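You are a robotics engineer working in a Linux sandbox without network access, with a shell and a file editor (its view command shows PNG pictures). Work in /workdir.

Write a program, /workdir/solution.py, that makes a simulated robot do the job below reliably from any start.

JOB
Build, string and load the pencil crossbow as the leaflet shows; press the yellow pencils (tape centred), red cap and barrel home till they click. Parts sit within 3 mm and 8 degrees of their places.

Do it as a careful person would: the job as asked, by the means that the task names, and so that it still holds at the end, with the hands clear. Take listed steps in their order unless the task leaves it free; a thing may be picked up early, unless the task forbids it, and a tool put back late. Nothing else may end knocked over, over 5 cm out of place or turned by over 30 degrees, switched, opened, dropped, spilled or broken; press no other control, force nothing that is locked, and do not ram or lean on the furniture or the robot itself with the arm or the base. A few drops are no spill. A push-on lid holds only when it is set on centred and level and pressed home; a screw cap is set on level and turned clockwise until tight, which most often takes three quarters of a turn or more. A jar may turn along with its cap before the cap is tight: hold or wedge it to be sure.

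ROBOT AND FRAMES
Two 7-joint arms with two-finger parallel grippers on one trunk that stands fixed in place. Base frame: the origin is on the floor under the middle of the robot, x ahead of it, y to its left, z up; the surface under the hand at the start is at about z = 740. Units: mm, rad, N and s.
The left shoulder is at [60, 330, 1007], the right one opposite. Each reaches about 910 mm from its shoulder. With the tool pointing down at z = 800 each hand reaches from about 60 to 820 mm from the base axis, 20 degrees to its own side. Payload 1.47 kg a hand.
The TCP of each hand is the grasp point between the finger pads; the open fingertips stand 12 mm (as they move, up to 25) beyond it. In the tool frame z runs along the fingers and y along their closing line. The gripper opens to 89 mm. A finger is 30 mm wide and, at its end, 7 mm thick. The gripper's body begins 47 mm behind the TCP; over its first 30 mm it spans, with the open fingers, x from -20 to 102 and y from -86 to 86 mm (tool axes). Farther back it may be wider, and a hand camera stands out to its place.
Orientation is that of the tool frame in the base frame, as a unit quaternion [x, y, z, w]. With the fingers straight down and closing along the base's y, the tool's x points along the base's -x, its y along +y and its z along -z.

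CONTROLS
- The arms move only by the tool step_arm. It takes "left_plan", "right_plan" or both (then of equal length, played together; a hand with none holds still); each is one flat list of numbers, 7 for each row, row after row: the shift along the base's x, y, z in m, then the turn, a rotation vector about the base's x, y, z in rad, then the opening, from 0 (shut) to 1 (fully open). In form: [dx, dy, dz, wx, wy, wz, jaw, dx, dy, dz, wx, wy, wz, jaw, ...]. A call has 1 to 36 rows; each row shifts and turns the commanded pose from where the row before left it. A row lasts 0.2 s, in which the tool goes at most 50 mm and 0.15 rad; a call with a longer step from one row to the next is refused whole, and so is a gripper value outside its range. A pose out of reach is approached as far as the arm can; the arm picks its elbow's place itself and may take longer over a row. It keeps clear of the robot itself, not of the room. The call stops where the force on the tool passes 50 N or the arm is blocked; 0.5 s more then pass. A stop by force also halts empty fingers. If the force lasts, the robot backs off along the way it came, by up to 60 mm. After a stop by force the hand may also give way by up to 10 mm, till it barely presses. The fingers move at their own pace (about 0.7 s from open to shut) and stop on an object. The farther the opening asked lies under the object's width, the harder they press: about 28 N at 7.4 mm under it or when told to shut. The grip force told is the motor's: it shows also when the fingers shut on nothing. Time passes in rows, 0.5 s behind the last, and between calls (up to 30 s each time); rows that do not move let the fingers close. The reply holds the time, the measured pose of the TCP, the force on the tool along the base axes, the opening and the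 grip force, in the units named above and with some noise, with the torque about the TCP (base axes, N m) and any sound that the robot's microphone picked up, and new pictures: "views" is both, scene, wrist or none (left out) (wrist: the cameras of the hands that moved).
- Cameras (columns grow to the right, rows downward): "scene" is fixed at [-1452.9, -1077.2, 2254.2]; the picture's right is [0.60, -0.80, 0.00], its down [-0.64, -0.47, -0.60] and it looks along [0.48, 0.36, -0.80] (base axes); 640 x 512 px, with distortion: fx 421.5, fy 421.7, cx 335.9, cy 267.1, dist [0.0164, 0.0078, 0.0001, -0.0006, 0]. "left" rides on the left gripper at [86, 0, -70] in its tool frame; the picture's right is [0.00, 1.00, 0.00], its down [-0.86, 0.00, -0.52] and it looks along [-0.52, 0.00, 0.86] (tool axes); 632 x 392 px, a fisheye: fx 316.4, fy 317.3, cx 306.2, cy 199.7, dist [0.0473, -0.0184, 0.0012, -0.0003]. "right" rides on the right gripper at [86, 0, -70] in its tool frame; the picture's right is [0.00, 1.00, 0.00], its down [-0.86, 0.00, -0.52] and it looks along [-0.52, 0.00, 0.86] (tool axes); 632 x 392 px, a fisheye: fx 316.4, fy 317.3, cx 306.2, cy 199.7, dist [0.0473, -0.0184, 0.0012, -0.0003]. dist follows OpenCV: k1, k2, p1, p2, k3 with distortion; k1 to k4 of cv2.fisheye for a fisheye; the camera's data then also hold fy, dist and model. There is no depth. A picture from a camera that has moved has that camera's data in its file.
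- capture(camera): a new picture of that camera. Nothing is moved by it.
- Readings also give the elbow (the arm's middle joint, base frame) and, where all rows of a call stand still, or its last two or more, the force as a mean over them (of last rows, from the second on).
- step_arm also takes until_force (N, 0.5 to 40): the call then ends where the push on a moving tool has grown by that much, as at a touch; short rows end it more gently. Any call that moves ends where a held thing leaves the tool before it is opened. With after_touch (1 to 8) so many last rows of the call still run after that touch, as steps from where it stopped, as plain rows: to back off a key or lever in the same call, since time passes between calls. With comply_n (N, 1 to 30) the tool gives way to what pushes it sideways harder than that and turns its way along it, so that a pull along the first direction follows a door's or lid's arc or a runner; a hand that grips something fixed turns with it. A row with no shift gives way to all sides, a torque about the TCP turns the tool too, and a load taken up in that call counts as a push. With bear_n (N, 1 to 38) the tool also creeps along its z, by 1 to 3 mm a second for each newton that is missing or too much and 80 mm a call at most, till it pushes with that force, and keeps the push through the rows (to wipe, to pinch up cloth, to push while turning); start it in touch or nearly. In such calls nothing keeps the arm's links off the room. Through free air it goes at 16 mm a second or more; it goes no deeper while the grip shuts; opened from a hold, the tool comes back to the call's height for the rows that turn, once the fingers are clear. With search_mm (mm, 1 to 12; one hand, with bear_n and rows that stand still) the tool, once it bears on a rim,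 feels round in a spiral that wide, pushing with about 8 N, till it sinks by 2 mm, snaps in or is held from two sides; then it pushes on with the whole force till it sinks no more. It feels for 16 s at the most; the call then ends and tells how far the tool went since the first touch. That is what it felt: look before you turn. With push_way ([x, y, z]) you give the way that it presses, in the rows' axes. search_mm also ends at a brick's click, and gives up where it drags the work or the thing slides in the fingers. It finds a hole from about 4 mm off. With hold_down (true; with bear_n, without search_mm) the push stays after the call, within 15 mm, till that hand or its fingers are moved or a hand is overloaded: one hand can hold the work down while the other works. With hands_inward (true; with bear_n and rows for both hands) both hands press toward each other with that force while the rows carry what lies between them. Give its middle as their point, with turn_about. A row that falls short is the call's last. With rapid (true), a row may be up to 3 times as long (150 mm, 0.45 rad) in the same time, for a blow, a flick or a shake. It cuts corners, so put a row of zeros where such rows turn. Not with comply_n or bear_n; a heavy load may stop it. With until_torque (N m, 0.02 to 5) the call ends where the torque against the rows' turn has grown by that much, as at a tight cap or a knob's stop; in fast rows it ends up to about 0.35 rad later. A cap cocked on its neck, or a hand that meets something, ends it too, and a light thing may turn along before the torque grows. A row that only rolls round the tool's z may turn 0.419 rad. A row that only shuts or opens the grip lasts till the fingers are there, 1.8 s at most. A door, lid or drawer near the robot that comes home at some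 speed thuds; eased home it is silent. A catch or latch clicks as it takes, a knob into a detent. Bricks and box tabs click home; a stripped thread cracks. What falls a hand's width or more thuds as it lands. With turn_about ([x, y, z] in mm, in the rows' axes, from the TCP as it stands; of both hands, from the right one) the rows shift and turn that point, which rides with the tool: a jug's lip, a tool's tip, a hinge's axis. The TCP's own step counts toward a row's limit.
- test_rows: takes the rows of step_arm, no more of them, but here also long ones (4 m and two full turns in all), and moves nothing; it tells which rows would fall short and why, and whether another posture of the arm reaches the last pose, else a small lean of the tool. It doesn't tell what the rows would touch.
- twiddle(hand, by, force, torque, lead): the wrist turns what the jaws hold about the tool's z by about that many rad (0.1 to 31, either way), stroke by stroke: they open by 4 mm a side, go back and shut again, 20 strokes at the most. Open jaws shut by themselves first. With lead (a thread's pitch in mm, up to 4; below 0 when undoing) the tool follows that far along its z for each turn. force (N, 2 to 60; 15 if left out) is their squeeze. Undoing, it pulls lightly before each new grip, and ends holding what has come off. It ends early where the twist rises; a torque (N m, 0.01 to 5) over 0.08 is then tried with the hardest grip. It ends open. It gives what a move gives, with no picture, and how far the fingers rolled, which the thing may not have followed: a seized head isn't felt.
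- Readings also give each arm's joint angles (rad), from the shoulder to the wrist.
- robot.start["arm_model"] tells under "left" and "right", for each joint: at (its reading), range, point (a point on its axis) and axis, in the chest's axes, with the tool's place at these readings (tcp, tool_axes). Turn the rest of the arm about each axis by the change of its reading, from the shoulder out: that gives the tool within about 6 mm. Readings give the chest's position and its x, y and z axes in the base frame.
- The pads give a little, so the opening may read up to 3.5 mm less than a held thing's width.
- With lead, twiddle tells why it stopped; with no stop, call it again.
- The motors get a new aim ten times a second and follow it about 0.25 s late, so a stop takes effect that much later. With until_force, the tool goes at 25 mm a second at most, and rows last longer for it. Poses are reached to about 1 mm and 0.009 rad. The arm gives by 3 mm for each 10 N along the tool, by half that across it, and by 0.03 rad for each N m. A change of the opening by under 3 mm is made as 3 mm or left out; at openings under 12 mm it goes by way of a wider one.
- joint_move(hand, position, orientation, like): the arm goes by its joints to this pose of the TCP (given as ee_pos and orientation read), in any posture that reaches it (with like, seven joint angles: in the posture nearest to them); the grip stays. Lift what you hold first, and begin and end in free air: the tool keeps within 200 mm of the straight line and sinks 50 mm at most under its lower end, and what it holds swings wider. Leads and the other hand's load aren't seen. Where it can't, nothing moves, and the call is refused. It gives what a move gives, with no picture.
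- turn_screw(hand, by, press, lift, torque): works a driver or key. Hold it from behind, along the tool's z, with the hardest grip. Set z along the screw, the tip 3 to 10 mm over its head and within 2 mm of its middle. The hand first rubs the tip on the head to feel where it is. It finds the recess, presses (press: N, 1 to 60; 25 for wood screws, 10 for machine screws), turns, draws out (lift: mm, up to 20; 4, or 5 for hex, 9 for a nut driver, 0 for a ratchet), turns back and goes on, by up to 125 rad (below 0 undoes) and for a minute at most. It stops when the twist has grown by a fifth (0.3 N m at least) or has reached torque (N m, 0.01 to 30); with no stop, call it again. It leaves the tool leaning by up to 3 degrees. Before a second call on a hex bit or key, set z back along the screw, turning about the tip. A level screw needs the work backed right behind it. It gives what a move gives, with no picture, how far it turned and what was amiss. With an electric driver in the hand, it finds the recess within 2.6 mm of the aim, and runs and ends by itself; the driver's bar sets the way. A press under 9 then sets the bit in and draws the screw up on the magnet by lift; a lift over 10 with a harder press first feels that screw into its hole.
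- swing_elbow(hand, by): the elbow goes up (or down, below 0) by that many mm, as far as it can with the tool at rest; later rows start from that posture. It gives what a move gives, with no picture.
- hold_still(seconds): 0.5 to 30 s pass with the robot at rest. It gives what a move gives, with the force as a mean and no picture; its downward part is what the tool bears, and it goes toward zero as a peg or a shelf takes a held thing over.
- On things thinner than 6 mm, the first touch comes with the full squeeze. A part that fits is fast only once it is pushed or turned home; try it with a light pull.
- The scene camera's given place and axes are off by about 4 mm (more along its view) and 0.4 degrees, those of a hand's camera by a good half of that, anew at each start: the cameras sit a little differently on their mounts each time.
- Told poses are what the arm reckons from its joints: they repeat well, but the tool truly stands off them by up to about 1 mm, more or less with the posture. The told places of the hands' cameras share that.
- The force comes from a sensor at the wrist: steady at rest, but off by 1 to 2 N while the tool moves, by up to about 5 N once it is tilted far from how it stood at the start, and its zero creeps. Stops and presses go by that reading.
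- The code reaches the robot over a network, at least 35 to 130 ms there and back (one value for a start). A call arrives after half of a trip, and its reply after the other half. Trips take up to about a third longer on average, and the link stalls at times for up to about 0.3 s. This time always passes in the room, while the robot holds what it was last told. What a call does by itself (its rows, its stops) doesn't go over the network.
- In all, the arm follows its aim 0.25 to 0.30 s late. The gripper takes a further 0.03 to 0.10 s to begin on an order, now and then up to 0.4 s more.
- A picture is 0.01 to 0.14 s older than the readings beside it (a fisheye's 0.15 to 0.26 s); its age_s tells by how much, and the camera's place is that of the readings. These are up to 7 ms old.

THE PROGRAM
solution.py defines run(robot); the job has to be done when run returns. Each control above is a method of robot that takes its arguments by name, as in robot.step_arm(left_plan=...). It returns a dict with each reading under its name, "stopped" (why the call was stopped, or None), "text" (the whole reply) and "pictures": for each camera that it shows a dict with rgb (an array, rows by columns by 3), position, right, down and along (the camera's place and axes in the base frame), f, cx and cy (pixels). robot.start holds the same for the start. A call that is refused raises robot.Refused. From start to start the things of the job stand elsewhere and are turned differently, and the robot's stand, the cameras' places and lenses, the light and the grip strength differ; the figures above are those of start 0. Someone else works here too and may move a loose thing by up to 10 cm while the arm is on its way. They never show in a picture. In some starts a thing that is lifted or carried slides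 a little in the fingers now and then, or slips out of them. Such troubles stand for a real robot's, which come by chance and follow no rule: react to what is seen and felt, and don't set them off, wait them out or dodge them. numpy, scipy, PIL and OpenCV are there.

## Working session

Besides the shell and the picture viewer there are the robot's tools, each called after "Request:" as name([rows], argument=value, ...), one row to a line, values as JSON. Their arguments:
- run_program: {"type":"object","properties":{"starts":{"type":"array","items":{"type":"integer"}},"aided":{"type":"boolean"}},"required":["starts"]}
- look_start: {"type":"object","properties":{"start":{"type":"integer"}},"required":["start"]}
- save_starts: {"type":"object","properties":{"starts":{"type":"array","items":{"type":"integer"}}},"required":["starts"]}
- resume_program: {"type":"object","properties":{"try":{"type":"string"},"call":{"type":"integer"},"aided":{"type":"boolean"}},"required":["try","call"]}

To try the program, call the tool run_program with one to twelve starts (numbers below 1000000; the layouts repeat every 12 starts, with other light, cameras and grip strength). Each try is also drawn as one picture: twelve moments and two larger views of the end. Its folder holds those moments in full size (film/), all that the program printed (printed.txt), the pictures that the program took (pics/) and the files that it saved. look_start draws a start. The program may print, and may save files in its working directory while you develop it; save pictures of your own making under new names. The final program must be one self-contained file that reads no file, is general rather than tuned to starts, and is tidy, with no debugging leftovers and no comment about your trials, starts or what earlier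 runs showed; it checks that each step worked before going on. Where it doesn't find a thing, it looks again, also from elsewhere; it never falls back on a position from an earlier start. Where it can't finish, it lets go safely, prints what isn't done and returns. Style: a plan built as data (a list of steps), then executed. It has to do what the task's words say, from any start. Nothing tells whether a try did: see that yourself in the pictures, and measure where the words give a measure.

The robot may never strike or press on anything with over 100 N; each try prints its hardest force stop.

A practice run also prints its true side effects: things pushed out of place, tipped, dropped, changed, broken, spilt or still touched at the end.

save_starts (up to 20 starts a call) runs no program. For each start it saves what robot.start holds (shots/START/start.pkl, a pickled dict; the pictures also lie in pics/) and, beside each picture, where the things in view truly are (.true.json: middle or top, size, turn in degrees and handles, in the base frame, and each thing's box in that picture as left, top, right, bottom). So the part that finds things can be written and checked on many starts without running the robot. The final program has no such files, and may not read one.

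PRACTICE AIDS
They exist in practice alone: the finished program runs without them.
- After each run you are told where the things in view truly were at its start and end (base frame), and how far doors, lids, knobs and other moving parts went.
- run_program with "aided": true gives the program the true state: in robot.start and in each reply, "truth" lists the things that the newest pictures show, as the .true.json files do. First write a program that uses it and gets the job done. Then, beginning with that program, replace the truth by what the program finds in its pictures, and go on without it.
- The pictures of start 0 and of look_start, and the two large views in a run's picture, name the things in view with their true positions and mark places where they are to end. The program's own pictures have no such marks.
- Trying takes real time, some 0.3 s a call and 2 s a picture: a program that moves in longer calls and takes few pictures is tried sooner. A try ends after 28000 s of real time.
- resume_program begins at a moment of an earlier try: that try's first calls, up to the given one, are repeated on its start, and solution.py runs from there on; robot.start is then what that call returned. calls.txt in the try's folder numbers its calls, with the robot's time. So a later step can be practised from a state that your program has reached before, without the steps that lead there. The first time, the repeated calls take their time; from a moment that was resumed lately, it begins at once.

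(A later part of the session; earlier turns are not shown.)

```bash
cd /workdir && cat src/d_find.py
```

```text
# ---------------------------------------------------------------- colours

# Colours are logs of red and blue over green, counted from those of the wooden boards.
HUES = {"green": (-0.73, -0.31), "blue": (-0.57, 0.76), "orange": (0.43, -0.57), "pink": (0.32, 0.25),
        "yellow": (0.08, -0.68), "red": (0.84, 0.11)}
BROWN, GREY = (0.19, -0.12), (-0.11, 0.14)


@functools.lru_cache(8)
def chroma(view):
    """Each pixel's colour, as two logs of ratios, and the log of its brightness."""
    logs = np.log(cv2.GaussianBlur(view.rgb.astype(np.float32), (0, 0), 0.8) + 4)
    return np.dstack([logs[..., 0] - logs[..., 1], logs[..., 2] - logs[..., 1], logs.mean(2)])


def learn_wood(views):
    """Finds the colour that the boards have in the pictures of one camera."""
    pixels = np.vstack([chroma(v)[::3, ::3].reshape(-1, 3) for v in views])
    pixels, mount = pixels[pixels[:, 2] > np.percentile(pixels[:, 2], 60), :2], views[0].mount
    for width in (0.07, 0.06, 0.05, 0.04, 0.03, 0.03, 0.03):
        weight = np.exp(-0.5 * (((pixels - mount.wood) / width) ** 2).sum(1))
        mount.wood = weight @ pixels / weight.sum()


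def ramp(x, low, high):
    return np.clip((x - low) / (high - low), 0, 1)


@functools.lru_cache(8)
def relief(view):
    """How much brighter each pixel is than those around it, with boards and table brought to one level."""
    blueness = np.clip((chroma(view)[..., :2] - view.mount.wood) @ unit(GREY) / np.linalg.norm(GREY), 0, 1.3)
    level = chroma(view)[..., 2] + 0.24 * cv2.GaussianBlur(blueness, (0, 0), 1.0)
    around = cv2.medianBlur(np.clip(80 * (level - 2.8), 0, 255).astype(np.uint8), 81) / 80 + 2.806
    return (level - around).astype(np.float32)


@functools.lru_cache(24)
def colour_map(view, colour):
    """How much each pixel looks like the colour, from 0 to 1."""
    tint, light = chroma(view)[..., :2] - np.float32(view.mount.wood), chroma(view)[..., 2]
    if colour in HUES:
        size, way = np.linalg.norm(HUES[colour]), unit(HUES[colour])
        along, across = tint @ way, tint @ [-way[1], way[0]]
        like = ramp(along / size, 0.3, 0.6) * np.exp(-(across / (0.06 + 0.25 * np.abs(along))) ** 2)
    elif colour == "wood":
        like = np.exp(-0.5 * (tint ** 2).sum(2) / 0.055 ** 2)
    elif colour == "brown":
        like = np.exp(-0.5 * ((tint - BROWN) ** 2).sum(2) / 0.09 ** 2) * ramp(-relief(view), 0, 0.2)
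    elif colour == "black":
        like = ramp(-relief(view), 0.4, 0.8) * ramp(tint @ unit(BROWN), 0.15, 0.05)
    elif colour == "rough":
        slope = np.sqrt(np.square(gradient(chroma(view) * np.float32([1.5, 1.5, 1]))).sum((0, 3)))
        vivid = cv2.dilate(ramp(np.linalg.norm(tint - [-0.05, 0.05], axis=2), 0.2, 0.35), np.ones((7, 7)))
        like = ramp(slope, 0.018, 0.04) * (1 - vivid)
    elif colour == "print":
        fine = light - cv2.GaussianBlur(light, (0, 0), 3)
        like = ramp(cv2.GaussianBlur(np.abs(fine), (0, 0), 4), 0.015, 0.04)
    else:
        stands_out = np.maximum(ramp(relief(view), 0.05, 0.15), 0.6 * ramp(-relief(view), 0.12, 0.3))
        like = stands_out * ramp(np.linalg.norm(tint - [-0.06, 0.06], axis=2), 0.14, 0.08)
    return like.astype(np.float32)


def outline_mask(view, pieces, T, margin):
    """1 in the picture where convex pieces stand, and for a margin of pixels around them."""
    mask = np.zeros(view.rgb.shape[:2], np.uint8)
    for piece in pieces:
        pixels = view.project(apply(T, ((piece[:, None] + piece) / 2).reshape(-1, 3)))
        cv2.fillConvexPoly(mask, cv2.convexHull(np.clip(pixels, -2000, 2000).round().astype(np.int32)), 1)
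    return cv2.dilate(mask, np.ones((2 * margin + 1,) * 2))


@functools.lru_cache(8)
def finger_mask(view):
    """1 where the hand stands in its camera's way."""
    outline = zip(view.opening / 2 + np.array([0, 12, 0, 45]), fingertip(view.opening) - np.array([0, 0, 60, 60]))
    pieces = mirrored([np.array([[x, y, z] for y, z in outline for x in (-18, 18)])], 1)
    return outline_mask(view, pieces, view.tool(), 4)


def shows(view, point, margin=15):
    pixel = view.project(point)
    return bool(view.inside(pixel, margin)) and not sample(finger_mask(view), pixel)


# ---------------------------------------------------------------- searching the table

CELL = 3.0
BOARDS = ("jig", "rack", "tray")
AREA = (185, 960, -560, 700)


def unexplained(view, colour, known):
    """A colour's likeness, less what known bodies account for. Of a board, these are its edges and its rests."""
    mask = np.zeros(view.rgb.shape[:2], np.uint8)
    for body in [body for body in known if body.seen_at(view) is not None]:
        board = body.kind in BOARDS
        if colour != "black" or body.kind != "rack":
            mask |= outline_mask(view, body.shape.pieces[board:], body.seen_at(view), 4)
        if board:
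            slab = body.shape.pieces[0]
            for a, b, _, _ in faces_and_edges(slab)[1]:
                line = view.project(apply(body.T, np.linspace(slab[a], slab[b], 16)))
                cv2.polylines(mask, [np.clip(line, -2000, 2000).round().astype(np.int32)], False, 1, 6)
    return cv2.GaussianBlur(colour_map(view, colour) * (1 - np.float32(0.8) * mask), (0, 0), 2 if colour == "rough" else 0.3)


def atlas(views, colour, height, area, known):
    """A colour's likeness on a level plane over the table, as a mean over the views."""
    x, y = np.meshgrid(np.arange(*area[:2], CELL), np.arange(*area[2:], CELL), indexing="ij")
    points = np.dstack([x, y, np.full(x.shape, TABLE + height)])
    total, weights = np.zeros(x.shape), np.full(x.shape, 1e-3)
    for view in views:
        pixels = view.project(points)
        weight = view.inside(pixels) * (1 - sample(finger_mask(view), pixels)) * unit(view.eye() - points)[..., 2] ** 3
        total += weight * sample(unexplained(view, colour, known), pixels)
        weights += weight
    return (total / weights).astype(np.float32)


def match(views, probes, yaws, area=AREA, count=4, spacing=20.0, known=()):
    """The places and yaws on the table at which a pattern fits best, as (score, pose).

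    Each probe is a colour, a height, points (x, y) and a weight: below 0 where the colour should be lacking.
    """
    margin = int(max(np.linalg.norm(p[2], axis=1).max() for p in probes) / CELL) + 2
    maps = {}
    for colour, height, _, _ in probes:
        if (colour, height) not in maps:
            maps[colour, height] = np.pad(atlas(views, colour, height, area, known), margin)
    rows, columns = np.array(next(iter(maps.values())).shape) - 2 * margin
    best, best_yaw = np.full((rows, columns), -9, np.float32), np.zeros((rows, columns))
    for yaw in yaws:
        score = np.zeros_like(best)
        for colour, height, points, weight in probes:
            part = np.zeros_like(best)
            for i, j in margin + np.round(np.array(points) @ turn(EZ, yaw)[:2, :2].T / CELL).astype(int):
                part += maps[colour, height][i:i + rows, j:j + columns]
            score += part * (weight / len(points))
        best_yaw[score > best] = yaw
        best = np.maximum(best, score)
    found = []
    for _ in range(count):
        i, j = np.unravel_index(best.argmax(), best.shape)
        found.append((float(best[i, j]), shift(area[0] + CELL * i, area[2] + CELL * j, TABLE) @ turn(EZ, best_yaw[i, j])))
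        cv2.circle(best, (int(j), int(i)), int(spacing / CELL), -9, -1)
    return found


def rim(x0, x1, y0, y1, inset, count=8):
    corners = np.array([(x0 + inset, y0 + inset), (x1 - inset, y0 + inset), (x1 - inset, y1 - inset), (x0 + inset, y1 - inset)])
    return np.vstack([np.linspace(a, b, count, endpoint=False) for a, b in zip(corners, np.roll(corners, -1, 0))])


def wooden(height, *limits):
    return [("wood", height, rim(*limits, 6), 1), ("wood", height, rim(*limits, -9), -1)]


def lattice(xs, ys):
    return np.array(list(itertools.product(xs, ys)), float)


PATTERNS = {
    "jig": wooden(26, -165, 75, -87.5, 87.5) + [
        ("brown", 58, [(32, 0), (48, 0), (-14, 0), (0, 14), (0, -14), (0, 34), (0, -34), (-86, 6), (-86, -6)], 1)],
    "rack": wooden(BOARD, -110, 110, -150, 150) + [
        ("brown", 19, [(x + s * 6, y) for x, y, _, _ in RACK_RESTS for s in (-1, 1)], 1),
        ("green", 25, lattice([0, 40], [-60, 10, 80]), 0.4), ("yellow", 25, lattice([-80, -40], [-60, -15, 35, 80]), 0.4)],
    "tray": wooden(BOARD, -110, 110, -150, 150) + [("brown", 19, [r[:2] for r in TRAY_RESTS], 0.3)],
    "leaflet": [("print", z, lattice([z * 147 / 264], np.linspace(-190, 190, 12)), 0.33) for z in (0, 50, 110)] + [
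        ("print", z, lattice([z * 147 / 264], [-235, 235]), -0.1) for z in (0, 50, 110)] + [
        ("print", 0, lattice([-16, -24], np.linspace(-190, 190, 12)), -0.7)],
}


ON_TABLE = (30, 30, 0.01, 1e-4, 1e-4, 0.2)
LEVEL = (30, 30, 30, 1e-4, 1e-4, 0.5)
ON_AXIS = (30, 30, 30, 1e-3, 0.1, 0.1)
COLOURS = {"saddle": "blue", "cap": "red", "tip": "orange", "yellow": "yellow", "green": "green", "barrel": "black",
           "band": "rough", "peg": "rough", "dart": "pale"}
RODS = ("yellow", "green", "barrel", "dart")
LEAST_SCORE = collections.defaultdict(lambda: 0.45, peg=0.33, dart=0.4, barrel=0.58)


class Part(Body):
    """A body of a known kind."""

    def __init__(self, kind, T, spread=None, hand=None):
        super().__init__(SHAPES[kind], T, spread, hand, COLOURS.get(kind))
        self.kind = kind

    def spot(self):
        return self.T @ shift(*anchor(self.kind))

    def convincing(self):
        return self.score > LEAST_SCORE[self.kind]


def anchor(kind):
    """The point of a part at which its pattern is sighted."""
    return SHAPES[kind].centre if kind in ("peg", "dart") else SHAPES[kind].weight_centre


def ring(radius, count=12):
    return radius * np.array([[np.cos(a), np.sin(a)] for a in 2 * np.pi * np.arange(count) / count])


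def part_pattern(kind, z):
    """The probes for a part whose middle is at a height, and the yaws to try."""
    colour = COLOURS[kind]
    if kind == "peg":
        return [(colour, z, lattice(range(-33, 34, 6), [-6, 0, 6]), 1), (colour, z, rim(-54, 54, -28, 28, 0, 5), -0.5)], range(0, 180, 10)
    if kind not in RODS:
        inner, outer = {"saddle": (9, 28), "cap": (11, 48), "tip": (6, 36), "band": (10, 26)}[kind]
        return [(colour, z, np.vstack([ring(inner, 8), ring(inner / 2, 4)]), 1), (colour, z, ring(outer), -1)], [0]
    half = {"yellow": 84, "green": 84, "barrel": 37, "dart": 32}[kind]
    along = np.linspace(-half, half, 15)
    probes = [(colour, z, lattice(along[np.abs(along) > 15] if kind == "yellow" else along, [0]), 1),
              (colour, z, lattice(along, [-10, 10]), -1)]
    if kind == "dart":
        return probes + [("pink", z, lattice([36, 40, 44], [-2, 2]), 1.5)], range(0, 360, 3)
    return probes + [(colour, z, lattice([-half - 12, half + 12], [0]), -0.3)], np.arange(0, 180, 3 if half < 50 else 1.5)


@functools.lru_cache(None)
def resting_attitudes(kind):
    """The ways in which a part can lie on a level top."""
    shape = SHAPES[kind]
    hull, ups = ConvexHull(shape.corners), []
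    for corners, plane in zip(shape.corners[hull.simplices], hull.equations):
        foot = shape.weight_centre - (plane[:3] @ shape.weight_centre + plane[3]) * plane[:3]
        if (np.linalg.lstsq(np.vstack([corners.T, np.ones(3)]), np.r_[foot, 1], rcond=None)[0] > -0.02).all():
            ups += [-plane[:3]] * all(angle(-plane[:3], S[:3, :3] @ up) > 10 for up in ups for S in SYMMETRIES[kind])
    return [pose(Rotation.align_vectors([EZ], [up])[0].as_matrix()) for up in ups]


def attitudes(kind, spot, thorough):
    """Orientations from which to look for a part."""
    if kind in RODS:
        slopes = (0, 5, -5, 10, -10, 16, -16, 24, -24) if thorough else (0,)
        return [turn(EZ, heading(spot[:3, 0]) + yaw) @ turn(EY, slope) for yaw in (0, -2, 2) for slope in slopes]
    span = {"saddle": 90, "band": 180}.get(kind, 360)
    resting = [turn(EZ, yaw) @ R for R in resting_attitudes(kind) for yaw in range(0, span if R[2, 2] > 0.9 else 360, 12)]
    leaning = [turn(EZ, yaw + way) @ turn(EX, 20) @ turn(EZ, -way) for yaw in range(0, span, 12) for way in range(0, 360, 60)]
    any_way = [pose(R) for R in Rotation.random(900 * (kind == "tip"), random_state=1).as_matrix()]
    return resting + (leaning + any_way) * thorough


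def gap(a, b, limit):
    """How far apart two bodies are, up to a limit; below 0 where they overlap."""
    if np.linalg.norm(a.middle() - b.middle()) < a.shape.radius + b.shape.radius + limit:
        for one, other in ((a, b), (b, a)):
            points = apply(inverse(other.T) @ one.T, one.shape.skin)
            points = points[(np.abs(points - other.shape.centre) < other.shape.half + limit).all(1)]
            if len(points):
                limit = min(limit, -other.shape.depth(points).max())
    return limit


def clearance(body, others, limit):
    """How far a body is from the table and from other bodies, up to a limit."""
    low = body.heights()[0]
    limit = min(limit, low - TABLE)
    for other in others:
        if other.heights()[1] > low - limit:
            limit = gap(body, other, limit)
    return limit


def judge(part, place, views, screens):
    """Rates a fitted pose by its edges, by the colour that it covers and by whether the part could lie so."""
    part.agreement = align(part, views, np.zeros((1, 3)), screens, most=None, blur=0.8)
    part.merit = part.score + part.agreement
    if part.kind not in RODS:
        free = clearance(part, screens, 15)
        part.merit -= 0.2 * max(-free - 1.5, 0) + 0.02 * max(free - 2, 0)
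        for view in views if part.colour in HUES else []:
            mask = outline_mask(view, part.shape.pieces, part.T, 0)
            near = outline_mask(view, [place + box(*[-0.9 * part.shape.radius, 0.9 * part.shape.radius] * 3)], np.eye(4), 0)
            like = colour_map(view, part.colour)
            part.merit += (like * mask).sum() / (np.maximum(like * near, mask).sum() + 1) / len(views)
    return part


def levelled(part):
    """The nearest pose in which a part stands upright, if there is one within 25 degrees."""
    up = max((part.T[:3, :3] @ S[:3, 2] for S in SYMMETRIES[part.kind]), key=lambda up: up[2])
    if part.kind in RODS or angle(up, EZ) > 25:
        return None
    return nudged(part.T, np.r_[0, 0, 0, unit(np.cross(up, EZ)) * np.radians(angle(up, EZ))])


def recognise(kind, spot, views, screens, thorough):
    """The best fitting pose of a part that was sighted at a spot."""
    shape, place, seeds, fits = SHAPES[kind], spot[:3, 3], [], []
    scale = np.mean([v.focal[0] / np.linalg.norm(v.eye() - place) for v in views])
    shifts = grid(*{"peg": (14, 8, 8), "cap": (10, 6, 6)}.get(kind, (6, 6, 6)), step=2)

    def refine(T, spread=ON_AXIS if kind in RODS else LOOSE):
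        part = Part(kind, T, spread)
        align(part, views, grid(3, 3, 3), screens)
        fits.append(judge(fit([part], views, (max(2.5 * scale, 3), 3, 2, 1.5), screens, settle=False), place, views, screens))

    for R in attitudes(kind, spot, thorough):
        part = Part(kind, shift(*place) @ R @ shift(*-anchor(kind)))
        moves = apply(R, shifts)
        moves[:, 2] = np.maximum(moves[:, 2], TABLE - 2 - part.heights()[0])
        seeds.append((align(part, views, moves, most=None if kind in RODS else 100, blur=max(1.5, round(1.2 * scale))), part.T))
    for _, T in sorted(seeds, key=lambda seed: -seed[0])[:12 if thorough and kind not in RODS else 4]:
        refine(T)
    if kind == "tip":
        best = max(fits, key=lambda part: part.merit).T
        for yaw, flip in itertools.product((0, 90, 180, 270), (0, 180)):
            refine(best @ turn(EZ, yaw) @ turn(EX, flip))
    for part in sorted(fits, key=lambda part: -part.merit)[:3]:
        if levelled(part) is not None:
            refine(levelled(part), LEVEL)
            fits[-1].merit += 0.06 if part.colour == "rough" else 0.015
    return max(fits, key=lambda part: part.merit)


def sight(kind, views, area, known, heights, count=1):
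    """The spots within an area that look most like a part, known bodies apart."""
    masks = [b for b in known if COLOURS[kind] in ("rough", "black") or b.kind not in BOARDS]
    masks += [Part("label", b.T) for b in masks if b.kind in ("rack", "tray")]
    matches = [(score, raised(T, z)) for z in heights for score, T in match(views, *part_pattern(kind, z), area, count, 32, masks)]
    spots = []
    for score, T in sorted(matches, key=lambda m: -m[0]):
        if score > 0.2 and all(np.linalg.norm((T - other)[:2, 3]) > 28 for other in spots):
            log("      sight", kind, round(score, 2), T[:3, 3])
            spots.append(T)
    return spots[:count]


def focused(spot, colour, views):
    """A spot moved along the line of sight to where the views agree best on a colour around it."""
    ray = np.mean([view.eye() for view in views], axis=0) - spot[:3, 3]
    moves = np.outer(np.arange(max(TABLE + 4 - spot[2, 3], -36), 37, 2), ray / ray[2])
    points = spot[:3, 3] + moves[:, None] + grid(24, 24, 0, step=3)
    like = np.array([sample(colour_map(view, colour), view.project(points)) for view in views])
    return shift(*moves[(like.var(0).sum(1) / (like.mean(0).sum(1) + 1e-3)).argmin()]) @ spot


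def identify(kind, spots, views, known, thorough):
    """The best fit of a part at any of the spots, or None where no view shows them."""
    fits = []
    for spot in spots:
        near = sorted((v for v in views if shows(v, spot[:3, 3])), key=lambda v: np.linalg.norm(v.eye() - spot[:3, 3]))[:3]
        if near:
            fits.append(recognise(kind, spot, near, known, thorough))
            if thorough and kind not in RODS and apart(fits[-1].spot(), spot)[0] > 5:
                fits.append(recognise(kind, fits[-1].spot(), near, known, thorough))
            log("      fit", kind, fits[-1].middle(), "tilt", round(angle(fits[-1].T[:3, 2], EZ)), np.array([fits[-1].score, fits[-1].agreement, fits[-1].merit]))
    return max(fits, key=lambda part: part.merit if thorough else part.agreement, default=None)


def find_furniture(kind, views, taken):
    """The jig, a board or the leaflet, in pictures of the whole table."""
    for _, T in match(views, PATTERNS[kind], range(-45, 46, 2) if kind == "leaflet" else range(0, 360, 3), spacing=60):
        body = Part(kind, T, ON_TABLE)
        if all(np.linalg.norm(body.middle() - other.middle()) > 150 for other in taken):
            return fit([body], views, (12, 8, 5, 3) if kind == "jig" else (6, 4, 3, 2), taken, settle=False)
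    raise Failure(f"the {kind} was not found")
```

```bash
cd /workdir && cat src/e_arm.py src/f_cell.py
```

```text
# ---------------------------------------------------------------- moving the arms

FULL_OPENING = 89.0
SHOULDER = {"left": np.array([60.0, 330.0, 1007.0]), "right": np.array([60.0, -330.0, 1007.0])}
PARK = {hand: shift(245, 540 * side, 1060) @ turn(EZ, 180 + 40 * side) @ DOWN for hand, side in zip(HANDS, (1, -1))}
WRIST, REACH = 247.0, 730.0


def stance(T):
    """A tool pose as place, lean from the vertical (a rotation vector) and yaw."""
    axis = np.cross(-EZ, T[:3, 2])
    lean = unit(axis) * np.arctan2(np.linalg.norm(axis), -T[2, 2])
    return np.r_[T[:3, 3], lean, heading(-rotation(-lean) @ T[:3, 0])]


def from_stance(s):
    return pose(rotation(s[3:6]), s[:3]) @ turn(EZ, s[6]) @ DOWN


def leaning(yaw, toward, degrees):
    """A tool orientation whose fingers point some degrees off the vertical, toward a heading."""
    return turn(EZ, toward) @ turn(EY, -degrees) @ turn(EZ, yaw - toward) @ DOWN


def between(stances, mm, rad):
    """Poses along straight legs through the stances, no farther apart than the given steps."""
    poses = []
    for a, b in zip(stances, stances[1:]):
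        d = b - a
        turning = np.hypot(np.linalg.norm(d[3:6]), np.radians(d[6]) * (1 + 0.3 * np.linalg.norm(a[3:6] + b[3:6])))
        count = int(np.ceil(max(np.linalg.norm(d[:3]) / mm, turning / rad, 1e-3)))
        poses += [from_stance(a + d * (k + 1) / count) for k in range(count)]
    return poses


class Chain:
    """An arm's joints, for choosing postures with the elbow up and room left in every joint."""

    def __init__(self, start, hand):
        self.hand, model = hand, start["arm_model"][hand]
        chest = pose(np.array(start["chest axes"], float).T, start["chest position"])
        self.at, self.range = np.array(model["at"]), np.array(model["range"])
        self.points, self.axes = apply(chest, model["point"]), unit(np.array(model["axis"]) @ chest[:3, :3].T)
        self.tool = chest @ pose(Rotation.from_matrix(np.array(model["tool_axes"]).T).as_matrix(), model["tcp"])

    def forward(self, joints):
        """The tool's pose, and the joints' points and axes."""
        T, points, axes = np.eye(4), [], []
        for point, axis, change in zip(self.points, self.axes, joints - self.at):
            points.append(apply(T, point))
            axes.append(T[:3, :3] @ axis)
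            R = rotation(axis * change)
            T = T @ pose(R, point - R @ point)
        return T @ self.tool, np.array(points), np.array(axes)

    def links(self, joints):
        """Points along the arm from the elbow to the hand."""
        T, points, _ = self.forward(joints)
        line = [points[3], points[5], apply(T, [0, 0, -WRIST]), points[6]]
        return np.vstack([np.linspace(a, b, 10) for a, b in zip(line, line[1:])])

    def posture(self, target):
        """Elbow-up joint angles for a tool pose, or None where it lies at or beyond the arm's limits."""
        offset = apply(target, [0, 0, -WRIST]) - SHOULDER[self.hand]
        if np.linalg.norm(offset) > REACH:
            return None
        side = -1 if self.hand == "left" else 1
        joints, free = np.array([side * np.radians(heading(offset)), 0.2, 0, 2, 0, 1, 0]), [0, 1, 3, 4, 5, 6]
        for _ in range(30):
            T, points, axes = self.forward(joints)
            miss = twist_between(T, target) * [1, 1, 1, 300, 300, 300]
            if np.linalg.norm(miss) < 0.5:
                joints[6] = np.radians(wrap(np.degrees(joints[6])))
                spare = np.ptp(self.range, axis=1) / 2 - np.abs(joints - self.range.mean(1))
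                return joints if joints[3] > 0.3 and abs(joints[5]) > 0.2 and spare.min() > 0.15 else None
            J = np.hstack([np.cross(axes, T[:3, 3] - points), 300 * axes])[free].T
            step = np.linalg.solve(J.T @ J + 30 * np.eye(6), J.T @ miss)
            joints[free] += step / max(1, np.abs(step).max() / 0.5)
        return None


class Arm:
    """One arm with its gripper and camera. Poses are the tool's true ones, as far as they are known."""

    def __init__(self, rig, hand):
        self.rig, self.hand = rig, hand
        self.mount = Mount(self.reading(), rig.robot.start["pictures"][hand])
        self.chain = Chain(rig.robot.start, hand)
        self.jaw = FULL_OPENING
        self.load, self.width = None, 0.0

    def read(self, name):
        return np.array(self.rig.reply[f"{self.hand}_{name}"], float)

    def reading(self):
        return pose(Rotation.from_quat(self.read("orientation")).as_matrix(), self.read("ee_pos"))

    def tool(self):
        return self.mount.true_tool(self.reading())

    def opening(self):
        return float(self.read("opening"))

    def force(self):
        return self.read("contact_force")

    def joints(self):
        return self.read("joint angles")

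    def bearing(self, point):
        return heading(point - SHOULDER[self.hand])

    def stances(self, targets):
        """The stances from here through the targets, each yaw taken the way that the last joint can go."""
        side = 1 if self.hand == "left" else -1
        path = [stance(self.tool())]
        middle = path[0][6] - self.bearing(path[0][:3]) - side * np.degrees(self.joints()[6])
        for T in targets:
            s = stance(T)
            centre = middle + self.bearing(s[:3])
            short = path[-1][6] + wrap(s[6] - path[-1][6])
            s[6] = short if abs(short - path[-1][6]) < 12 or abs(short - centre) < 180 else centre + wrap(s[6] - centre)
            path.append(s)
        return path

    def row(self, twist):
        return np.r_[twist[:3] / 1000, twist[3:], self.jaw / FULL_OPENING]

    def rows(self, poses):
        return [self.row(twist_between(a, b)) for a, b in zip([self.tool()] + poses, poses)]

    def still(self, count):
        return [self.row(np.zeros(6))] * count

    def plan(self, rows):
        return {self.hand + "_plan": [float(x) for row in rows for x in row]}

    def reaches(self, targets):
        """Whether the arm can go through all the targets from where it is."""
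        rows = self.rows(between(self.stances(targets), 150, 0.45))
        try:
            return "every row is in reach" in self.rig.robot.test_rows(**self.plan(rows[:36]))["text"]
        except self.rig.robot.Refused:
            return False

    def play(self, rows, **options):
        """Sends rows. Gives the reason why they were stopped, if they were."""
        for k in range(0, len(rows), 36):
            self.rig.take(self.rig.robot.step_arm(**self.plan(rows[k:k + 36]), **options))
            if self.rig.reply["stopped"]:
                break
        return self.rig.reply["stopped"]

    def move(self, *targets, mm=45.0, rad=0.135, rest=0, **options):
        return self.play(self.rows(between(self.stances(targets), mm, rad)) + self.still(rest), **options)

    def swing(self, T, joints):
        """Goes to a pose in free air by the joints. Tells whether it got there."""
        told = self.mount.reading_for(T)
        try:
            self.rig.take(self.rig.robot.joint_move(
                hand=self.hand, position=told[:3, 3].tolist(), like=joints.tolist(),
                orientation=Rotation.from_matrix(told[:3, :3]).as_quat().tolist()))
        except self.rig.robot.Refused as refusal:
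            log("   refused", refusal)
            return False
        return self.at(T)

    def at(self, T):
        distance, degrees = apart(self.tool(), T)
        return distance < 6 and degrees < 4

    def settle(self, target, within=0.25):
        """Creeps up to a nearby pose until the readings agree with it."""
        for _ in range(4):
            if max(apart(self.tool(), target)) < within:
                break
            self.move(target, mm=10, rest=1)

    def lift(self, by, **options):
        return self.move(raised(self.tool(), by), mm=15, **options)

    def feel(self):
        self.play(self.still(3))
        return self.force()

    def set_jaw(self, opening):
        if opening != self.jaw:
            self.jaw = opening
            self.play(self.still(2))

    def look(self):
        picture = self.rig.robot.capture(camera=self.hand)["pictures"][self.hand]
        return View(self.hand, self.mount, picture, self.read("ee_pos"), self.opening())


class Rig:
    """The robot, its last readings and the clicks that it has heard."""

    def __init__(self, robot):
        self.robot, self.reply, self.clicks = robot, robot.start, 0
        self.arms = {hand: Arm(self, hand) for hand in HANDS}

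    def take(self, reply):
        self.reply = reply
        self.clicks += any(word in str(reply.get("heard")) for word in ("snap", "click"))

    def other(self, arm):
        return self.arms["left" if arm.hand == "right" else "right"]
# ---------------------------------------------------------------- knowing the table, and getting about over it

# x, y, z and yaw of the hands' views of the whole table
SURVEY = {"left": [(330, 400, 990, 36), (560, 400, 1045, 32), (560, 130, 1045, 2), (330, 130, 990, 0)],
          "right": [(330, -340, 990, -26), (560, -340, 1045, -25), (560, -100, 1045, 0), (330, -80, 990, 0)]}
# Views of one point: turn and lean of the hand, then the point's polar angle, side angle and distance from the camera
CALIBRATION = [(0, 0, 20, 0, 200), (0, 25, 25, 0, 170), (55, 0, 30, 20, 150), (115, 0, 35, -15, 150), (175, 0, 35, 10, 150)]
CLOSE_UP = [(0, 0, 18, -28, 165), (0, 0, 18, 28, 165), (0, 0, 40, 0, 165)]
ROD_VIEWS = [(0, 0, 24, -22, 195), (0, 0, 24, 22, 195)]
CHECK_VIEWS = [(0, 0, 22, -25, 160), (0, 0, 22, 25, 160)]
SEARCH_ORDER = ("saddle", "cap", "tip", "yellow", "green", "barrel", "dart", "peg", "band")
SLIDING = (5, 5, 0.01, 1e-4, 1e-4, 0.04)


def around(point, reach):
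    return point[0] - reach, point[0] + reach, point[1] - reach, point[1] + reach


def lifted(hand, T, z):
    """A tool pose brought up to a height, and in toward the shoulder as far as the arm's reach asks."""
    T = raised(T, max(z - T[2, 3], 0))
    wrist = apply(T, [0, 0, -WRIST]) - SHOULDER[hand]
    excess = np.linalg.norm(wrist[:2]) - np.sqrt(max((REACH - 8) ** 2 - wrist[2] ** 2, 0))
    return shift(*-unit(wrist[:2]) * max(excess, 0)) @ T


class Cell:
    """What is known of the things on the table: the furniture, the loose parts and those that are built in."""

    def __init__(self, robot, kinds):
        self.rig = Rig(robot)
        self.arms = self.rig.arms
        self.kinds = kinds
        self.furniture, self.built, self.loose = {}, {}, []
        self.decoys, self.spoilt = [], []
        self.surveys = self.misses = self.attempt = self.clicks = 0
        self.holder = self.combed = None

    def bodies(self, without=()):
        return [b for b in [*self.furniture.values(), *self.built.values(), *self.loose] if b not in without]

    def jig(self):
        return self.furniture["jig"].T

    def move_furniture(self, kind, T):
        log("      moved", kind, rel(self.furniture[kind].T, T))
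        for part in self.built.values() if kind == "jig" else ():
            part.T = T @ inverse(self.jig()) @ part.T
        self.furniture[kind].T = T

    # ------------------------------------------------------------ free room

    def room(self, arm, T, opening, limit=12.0, load=None, without=(), alone=False):
        """How far the hand at a pose, with its load, is from all else, up to a limit. Alone, it has no other hand to mind."""
        obstacles, other = self.bodies(without), self.rig.other(arm)
        if not alone:
            obstacles += [Body(shape, other.tool()) for shape in hand_shapes(other.opening())]
        for mover in [Body(shape, T) for shape in hand_shapes(opening)] + ([Body(load.shape, T @ load.T)] if load else []):
            limit = clearance(mover, obstacles, limit)
            if limit < 0:
                break
        return limit

    def free(self, arm, poses, margin):
        """Whether the hand can go through poses, keeping as much of a margin as it has at their ends."""
        def room(T):
            return self.room(arm, T, arm.opening(), margin, arm.load)

        least = min(room(arm.tool()), max(room(poses[-1]), 1.0)) - 1
        return all(room(T) > least for T in poses)

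    # ------------------------------------------------------------ travel

    def follow(self, arm, path, margin=14, **pace):
        """Goes along straight legs, if they are free and in reach. Tells whether it got to their end."""
        if not self.free(arm, between(arm.stances(path), 12, 0.1), margin) or not arm.reaches(path):
            return False
        arm.move(*path, rest=2, **pace)
        self.check_load(arm)
        return arm.at(path[-1])

    def glide(self, arm, target):
        here = arm.tool()
        near = apart(here, target)[0] < 200
        low = max(here[2, 3], target[2, 3], TABLE + 80)
        paths = [[lifted(arm.hand, here, z), lifted(arm.hand, target, z), target] for z in low + np.array([0, 20, 40, 70, 110])]
        return any(self.follow(arm, path) for path in [[target]] * bool(near) + paths)

    def swing(self, arm, target):
        for z in TABLE + np.array([140, 210, 290]):
            start, end = lifted(arm.hand, arm.tool(), z), lifted(arm.hand, target, z)
            joints = arm.chain.posture(end)
            if joints is None:
                continue
            if not arm.at(start):
                arm.move(start)
                self.check_load(arm)
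            if self.free(arm, [arm.chain.forward(q)[0] for q in np.linspace(arm.joints(), joints, 40)], 25):
                arrived = arm.swing(end, joints)
                self.check_load(arm)
                if arrived:
                    return self.follow(arm, [target])
        return False

    def travel(self, arm, target, opening=None):
        """Takes a hand through free air to a pose: by the joints where it is far, but low down with a load."""
        other = self.rig.other(arm)
        if self.holder is None and target is not PARK[arm.hand]:
            self.park(other)
        if opening is not None and opening < arm.jaw and self.room(arm, arm.tool(), opening) > 3:
            arm.set_jaw(opening)
        distance, degrees = apart(arm.tool(), target)
        ways = [self.glide, self.swing] if arm.load or distance < 250 and degrees < 45 else [self.swing, self.glide]
        if not any(way(arm, target) for way in ways):
            log("   no direct way", stance(arm.tool()), stance(target))
            if not self.swing(arm, PARK[arm.hand]) or not any(way(arm, target) for way in ways):
                raise Failure(f"the {arm.hand} hand found no way to its aim")
        if opening is not None:
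            arm.set_jaw(opening)

    def park(self, arm):
        if not arm.at(PARK[arm.hand]):
            self.travel(arm, PARK[arm.hand])

    def check_load(self, arm):
        """Where the load has left the fingers, notes where to look for it."""
        if arm.load and arm.opening() < 0.5 * arm.width:
            part, arm.load = Part(arm.load.kind, arm.tool() @ arm.load.T), None
            part.T = raised(part.T, TABLE + 15 - part.middle()[2])
            self.loose.append(part)
            raise Failure(f"the {part.kind} slipped out of the fingers")

    # ------------------------------------------------------------ looking

    def viewpoint(self, arm, point, yaw, lean, polar, side, distance):
        """A tool pose that is free and in reach, from which the camera sees a point as nearly as it can the way asked."""
        ray = unit([-np.sin(np.radians(polar)), np.tan(np.radians(side)), np.cos(np.radians(polar))])
        for farther, more in sorted(itertools.product((0, 20, 45), (0, 10, 20, 30)), key=sum):
            R = leaning(yaw, arm.bearing(point), lean + more)
            T = shift(*point - apply(R, arm.mount.place()[:3, 3] + (distance + farther) * ray)) @ R
            if self.room(arm, T, FULL_OPENING, 16) > 15 and arm.chain.posture(T) is not None:
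                return T
        return None

    def inspect(self, arm, point, wishes, yaws=None):
        """Pictures of a point. After a miss they are taken from another side."""
        if self.holder is None:
            self.park(self.rig.other(arm))
        side = 1 if arm.hand == "left" else -1
        if yaws is None:
            yaws = [arm.bearing(point) + 180 + a for a in np.roll([0, 110, -110, 55, -55, 150, -150], -self.misses)]
            if np.linalg.norm(arm.tool()[:3, 3] - point) < 150 and self.misses % 2 == 0:
                yaws.insert(0, stance(arm.tool())[6])
        choices = ([self.viewpoint(arm, point, yaw + side * wish[0], *wish[1:]) for wish in wishes] for yaw in yaws)
        best = []
        for poses in choices:
            best = max(best, [T for T in poses if T is not None], key=len)
            if len(best) == len(wishes):
                break
        if not best:
            raise Failure("a place can't be seen from anywhere")
        views = []
        for T in best:
            self.travel(arm, T, FULL_OPENING)
            views.append(arm.look())
        return views

    def refit(self, kind, views, screens=(), reach=3):
        """Finds a piece of furniture again near where it was. Tells whether it was there."""
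        known = self.furniture[kind]
        body, screens = Part(kind, known.T, SLIDING), self.bodies([known]) + list(screens)
        align(body, views, grid(reach, reach, 0), screens, most=400)
        fit([body], views, (4, 3, 2, 1.5), screens)
        log("      refit", kind, round(body.score, 2), round(body.support))
        if body.score > 0.42 and body.support > 40:
            self.move_furniture(kind, body.T)
            return True
        return False

    def survey(self, keep=None):
        """Looks over the whole table, and finds the furniture and all parts that aren't built in, but for one that is kept."""
        views = []
        for hand, places in SURVEY.items():
            for x, y, z, yaw in places:
                self.travel(self.arms[hand], shift(x, y, z) @ turn(EZ, yaw) @ DOWN, FULL_OPENING)
                views.append(self.arms[hand].look())
            learn_wood(views[-len(places):])
        self.loose = [keep] if keep else []
        for kind in BOARDS + ("leaflet",):
            if kind not in self.furniture:
                self.furniture[kind] = find_furniture(kind, views, self.bodies())
                log("   furniture", kind, self.furniture[kind].middle(), round(heading(self.furniture[kind].T[:3, 0]), 1), round(self.furniture[kind].score, 2))
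            elif kind in BOARDS and not self.refit(kind, views, reach=8):
                self.move_furniture(kind, find_furniture(kind, views, [b for b in self.furniture.values() if b.kind != kind]).T)
        if not self.surveys:
            self.calibrate()
            for kind in BOARDS[1:]:
                self.refit(kind, views)
        self.spot_parts(views)
        self.surveys += 1

    def calibrate(self):
        point, views = apply(self.jig(), [-10, 0, 55]), []
        for hand, side in (("right", -1), ("left", 1)):
            arm = self.arms[hand]
            views += self.inspect(arm, point, CALIBRATION, [arm.bearing(point) + side * a for a in (30, 50, 75)])
        jig = calibrate(Part("jig", self.jig(), ON_TABLE), views)
        log("   calibrated", round(jig.score, 2), [arm.mount.error for arm in self.arms.values()])
        if jig.score < 0.6 or any(np.abs(arm.mount.error / Mount.SPREAD).max() > 5 for arm in self.arms.values()):
            self.furniture = {}
            for arm in self.arms.values():
                arm.mount.error = np.zeros_like(Mount.SPREAD)
            raise Failure("the jig was not made out")
        self.move_furniture("jig", jig.T)

    def spot_parts(self, views):
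        """Looks first where the parts are laid out; later surveys go farther afield and to other heights."""
        for kind in SEARCH_ORDER:
            boards, margins = (("rack",), (0, 0, 0, 0)) if kind in RODS else (BOARDS, (-15, 200, -130, 60))
            corners = np.vstack([apply(self.furniture[board].T, SHAPES[board].corners) for board in boards])
            area = AREA if self.surveys else np.c_[corners.min(0), corners.max(0)][:2].ravel() + margins
            usual = 25 if kind in RODS else 17
            heights = (usual, 5, 33, 45, 57, 69) if self.surveys else (usual,)
            for _ in range(self.kinds.count(kind) - sum(part.kind == kind for part in self.bodies())):
                known = self.bodies() + [d for d in self.decoys if d.kind == kind][-3:]
                spots = sight(kind, views, area, known, heights, {"peg": 5, "barrel": 3}.get(kind, 1))
                part = identify(kind, spots, views, self.bodies(), False)
                self.loose += [part] if part else []

    def make_out(self, guess, views, reach):
        """The part at or near a guess in close pictures, or None."""
        known, spot = self.bodies([guess]) + [arm.load for arm in self.arms.values() if arm.load], guess.spot()
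        spots = sight(guess.kind, views, around(spot[:3, 3], reach), known, range(5, 76, 7))
        if guess.colour in HUES and guess.kind not in RODS:
            spots = [focused(sighted, guess.colour, views) for sighted in spots]
        if guess.colour == "rough" and not (spots and apart(spots[0], spot)[0] < 5):
            spots.append(spot)
        part = identify(guess.kind, spots, views, known, True)
        return fit([part], views, (2, 1.5), known) if part and part.convincing() else None

    def study(self, guess, arm):
        """Takes a close look at a loose part, and at those next to it. Gives the part as it truly lies, or None."""
        for _ in range(3):
            views = self.inspect(arm, guess.middle(), ROD_VIEWS if guess.kind in RODS else CLOSE_UP)
            for kind in BOARDS:
                if gap(guess, self.furniture[kind], 40) < 40:
                    self.refit(kind, views)
            part = self.make_out(guess, views, 18) or self.make_out(guess, views, 140)
            self.loose.remove(guess)
            if part is None:
                self.decoys.append(guess)
                self.misses += 1
                return None
            self.loose.append(part)
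            if np.linalg.norm(part.middle() - guess.middle()) < 30:
                break
            guess = part
        for other in self.loose:
            if other is not part and gap(part, other, 26) < 26:
                seen = self.make_out(other, views, 12) or other
                other.T, other.score = seen.T, seen.score
        log("   studied", part.kind, part.middle(), "tilt", round(angle(part.T[:3, 2], EZ), 1), "yaw", round(heading(part.T[:3, 0]), 1), round(part.score, 2), TRUTH(part))
        return part

    def locate(self, kind, hands, near, besides=None):
        """A loose part of a kind, freshly studied: the one nearest to a point."""
        for _ in range(7):
            guesses = [part for part in self.loose if part.kind == kind and part is not besides]
            if not guesses:
                self.survey(besides)
                continue
            guess = min(guesses, key=lambda part: np.linalg.norm(part.middle() - near))
            part = self.study(guess, self.handiest(guess.middle(), hands))
            if part:
                return part
        raise Failure(f"no {kind} was found")

    def handiest(self, point, hands=HANDS):
        """The arm that reaches a point best, those named being preferred."""
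        return self.arms[min(HANDS, key=lambda h: np.linalg.norm((point - SHOULDER[h])[:2]) - 250 * (h in hands))]
```

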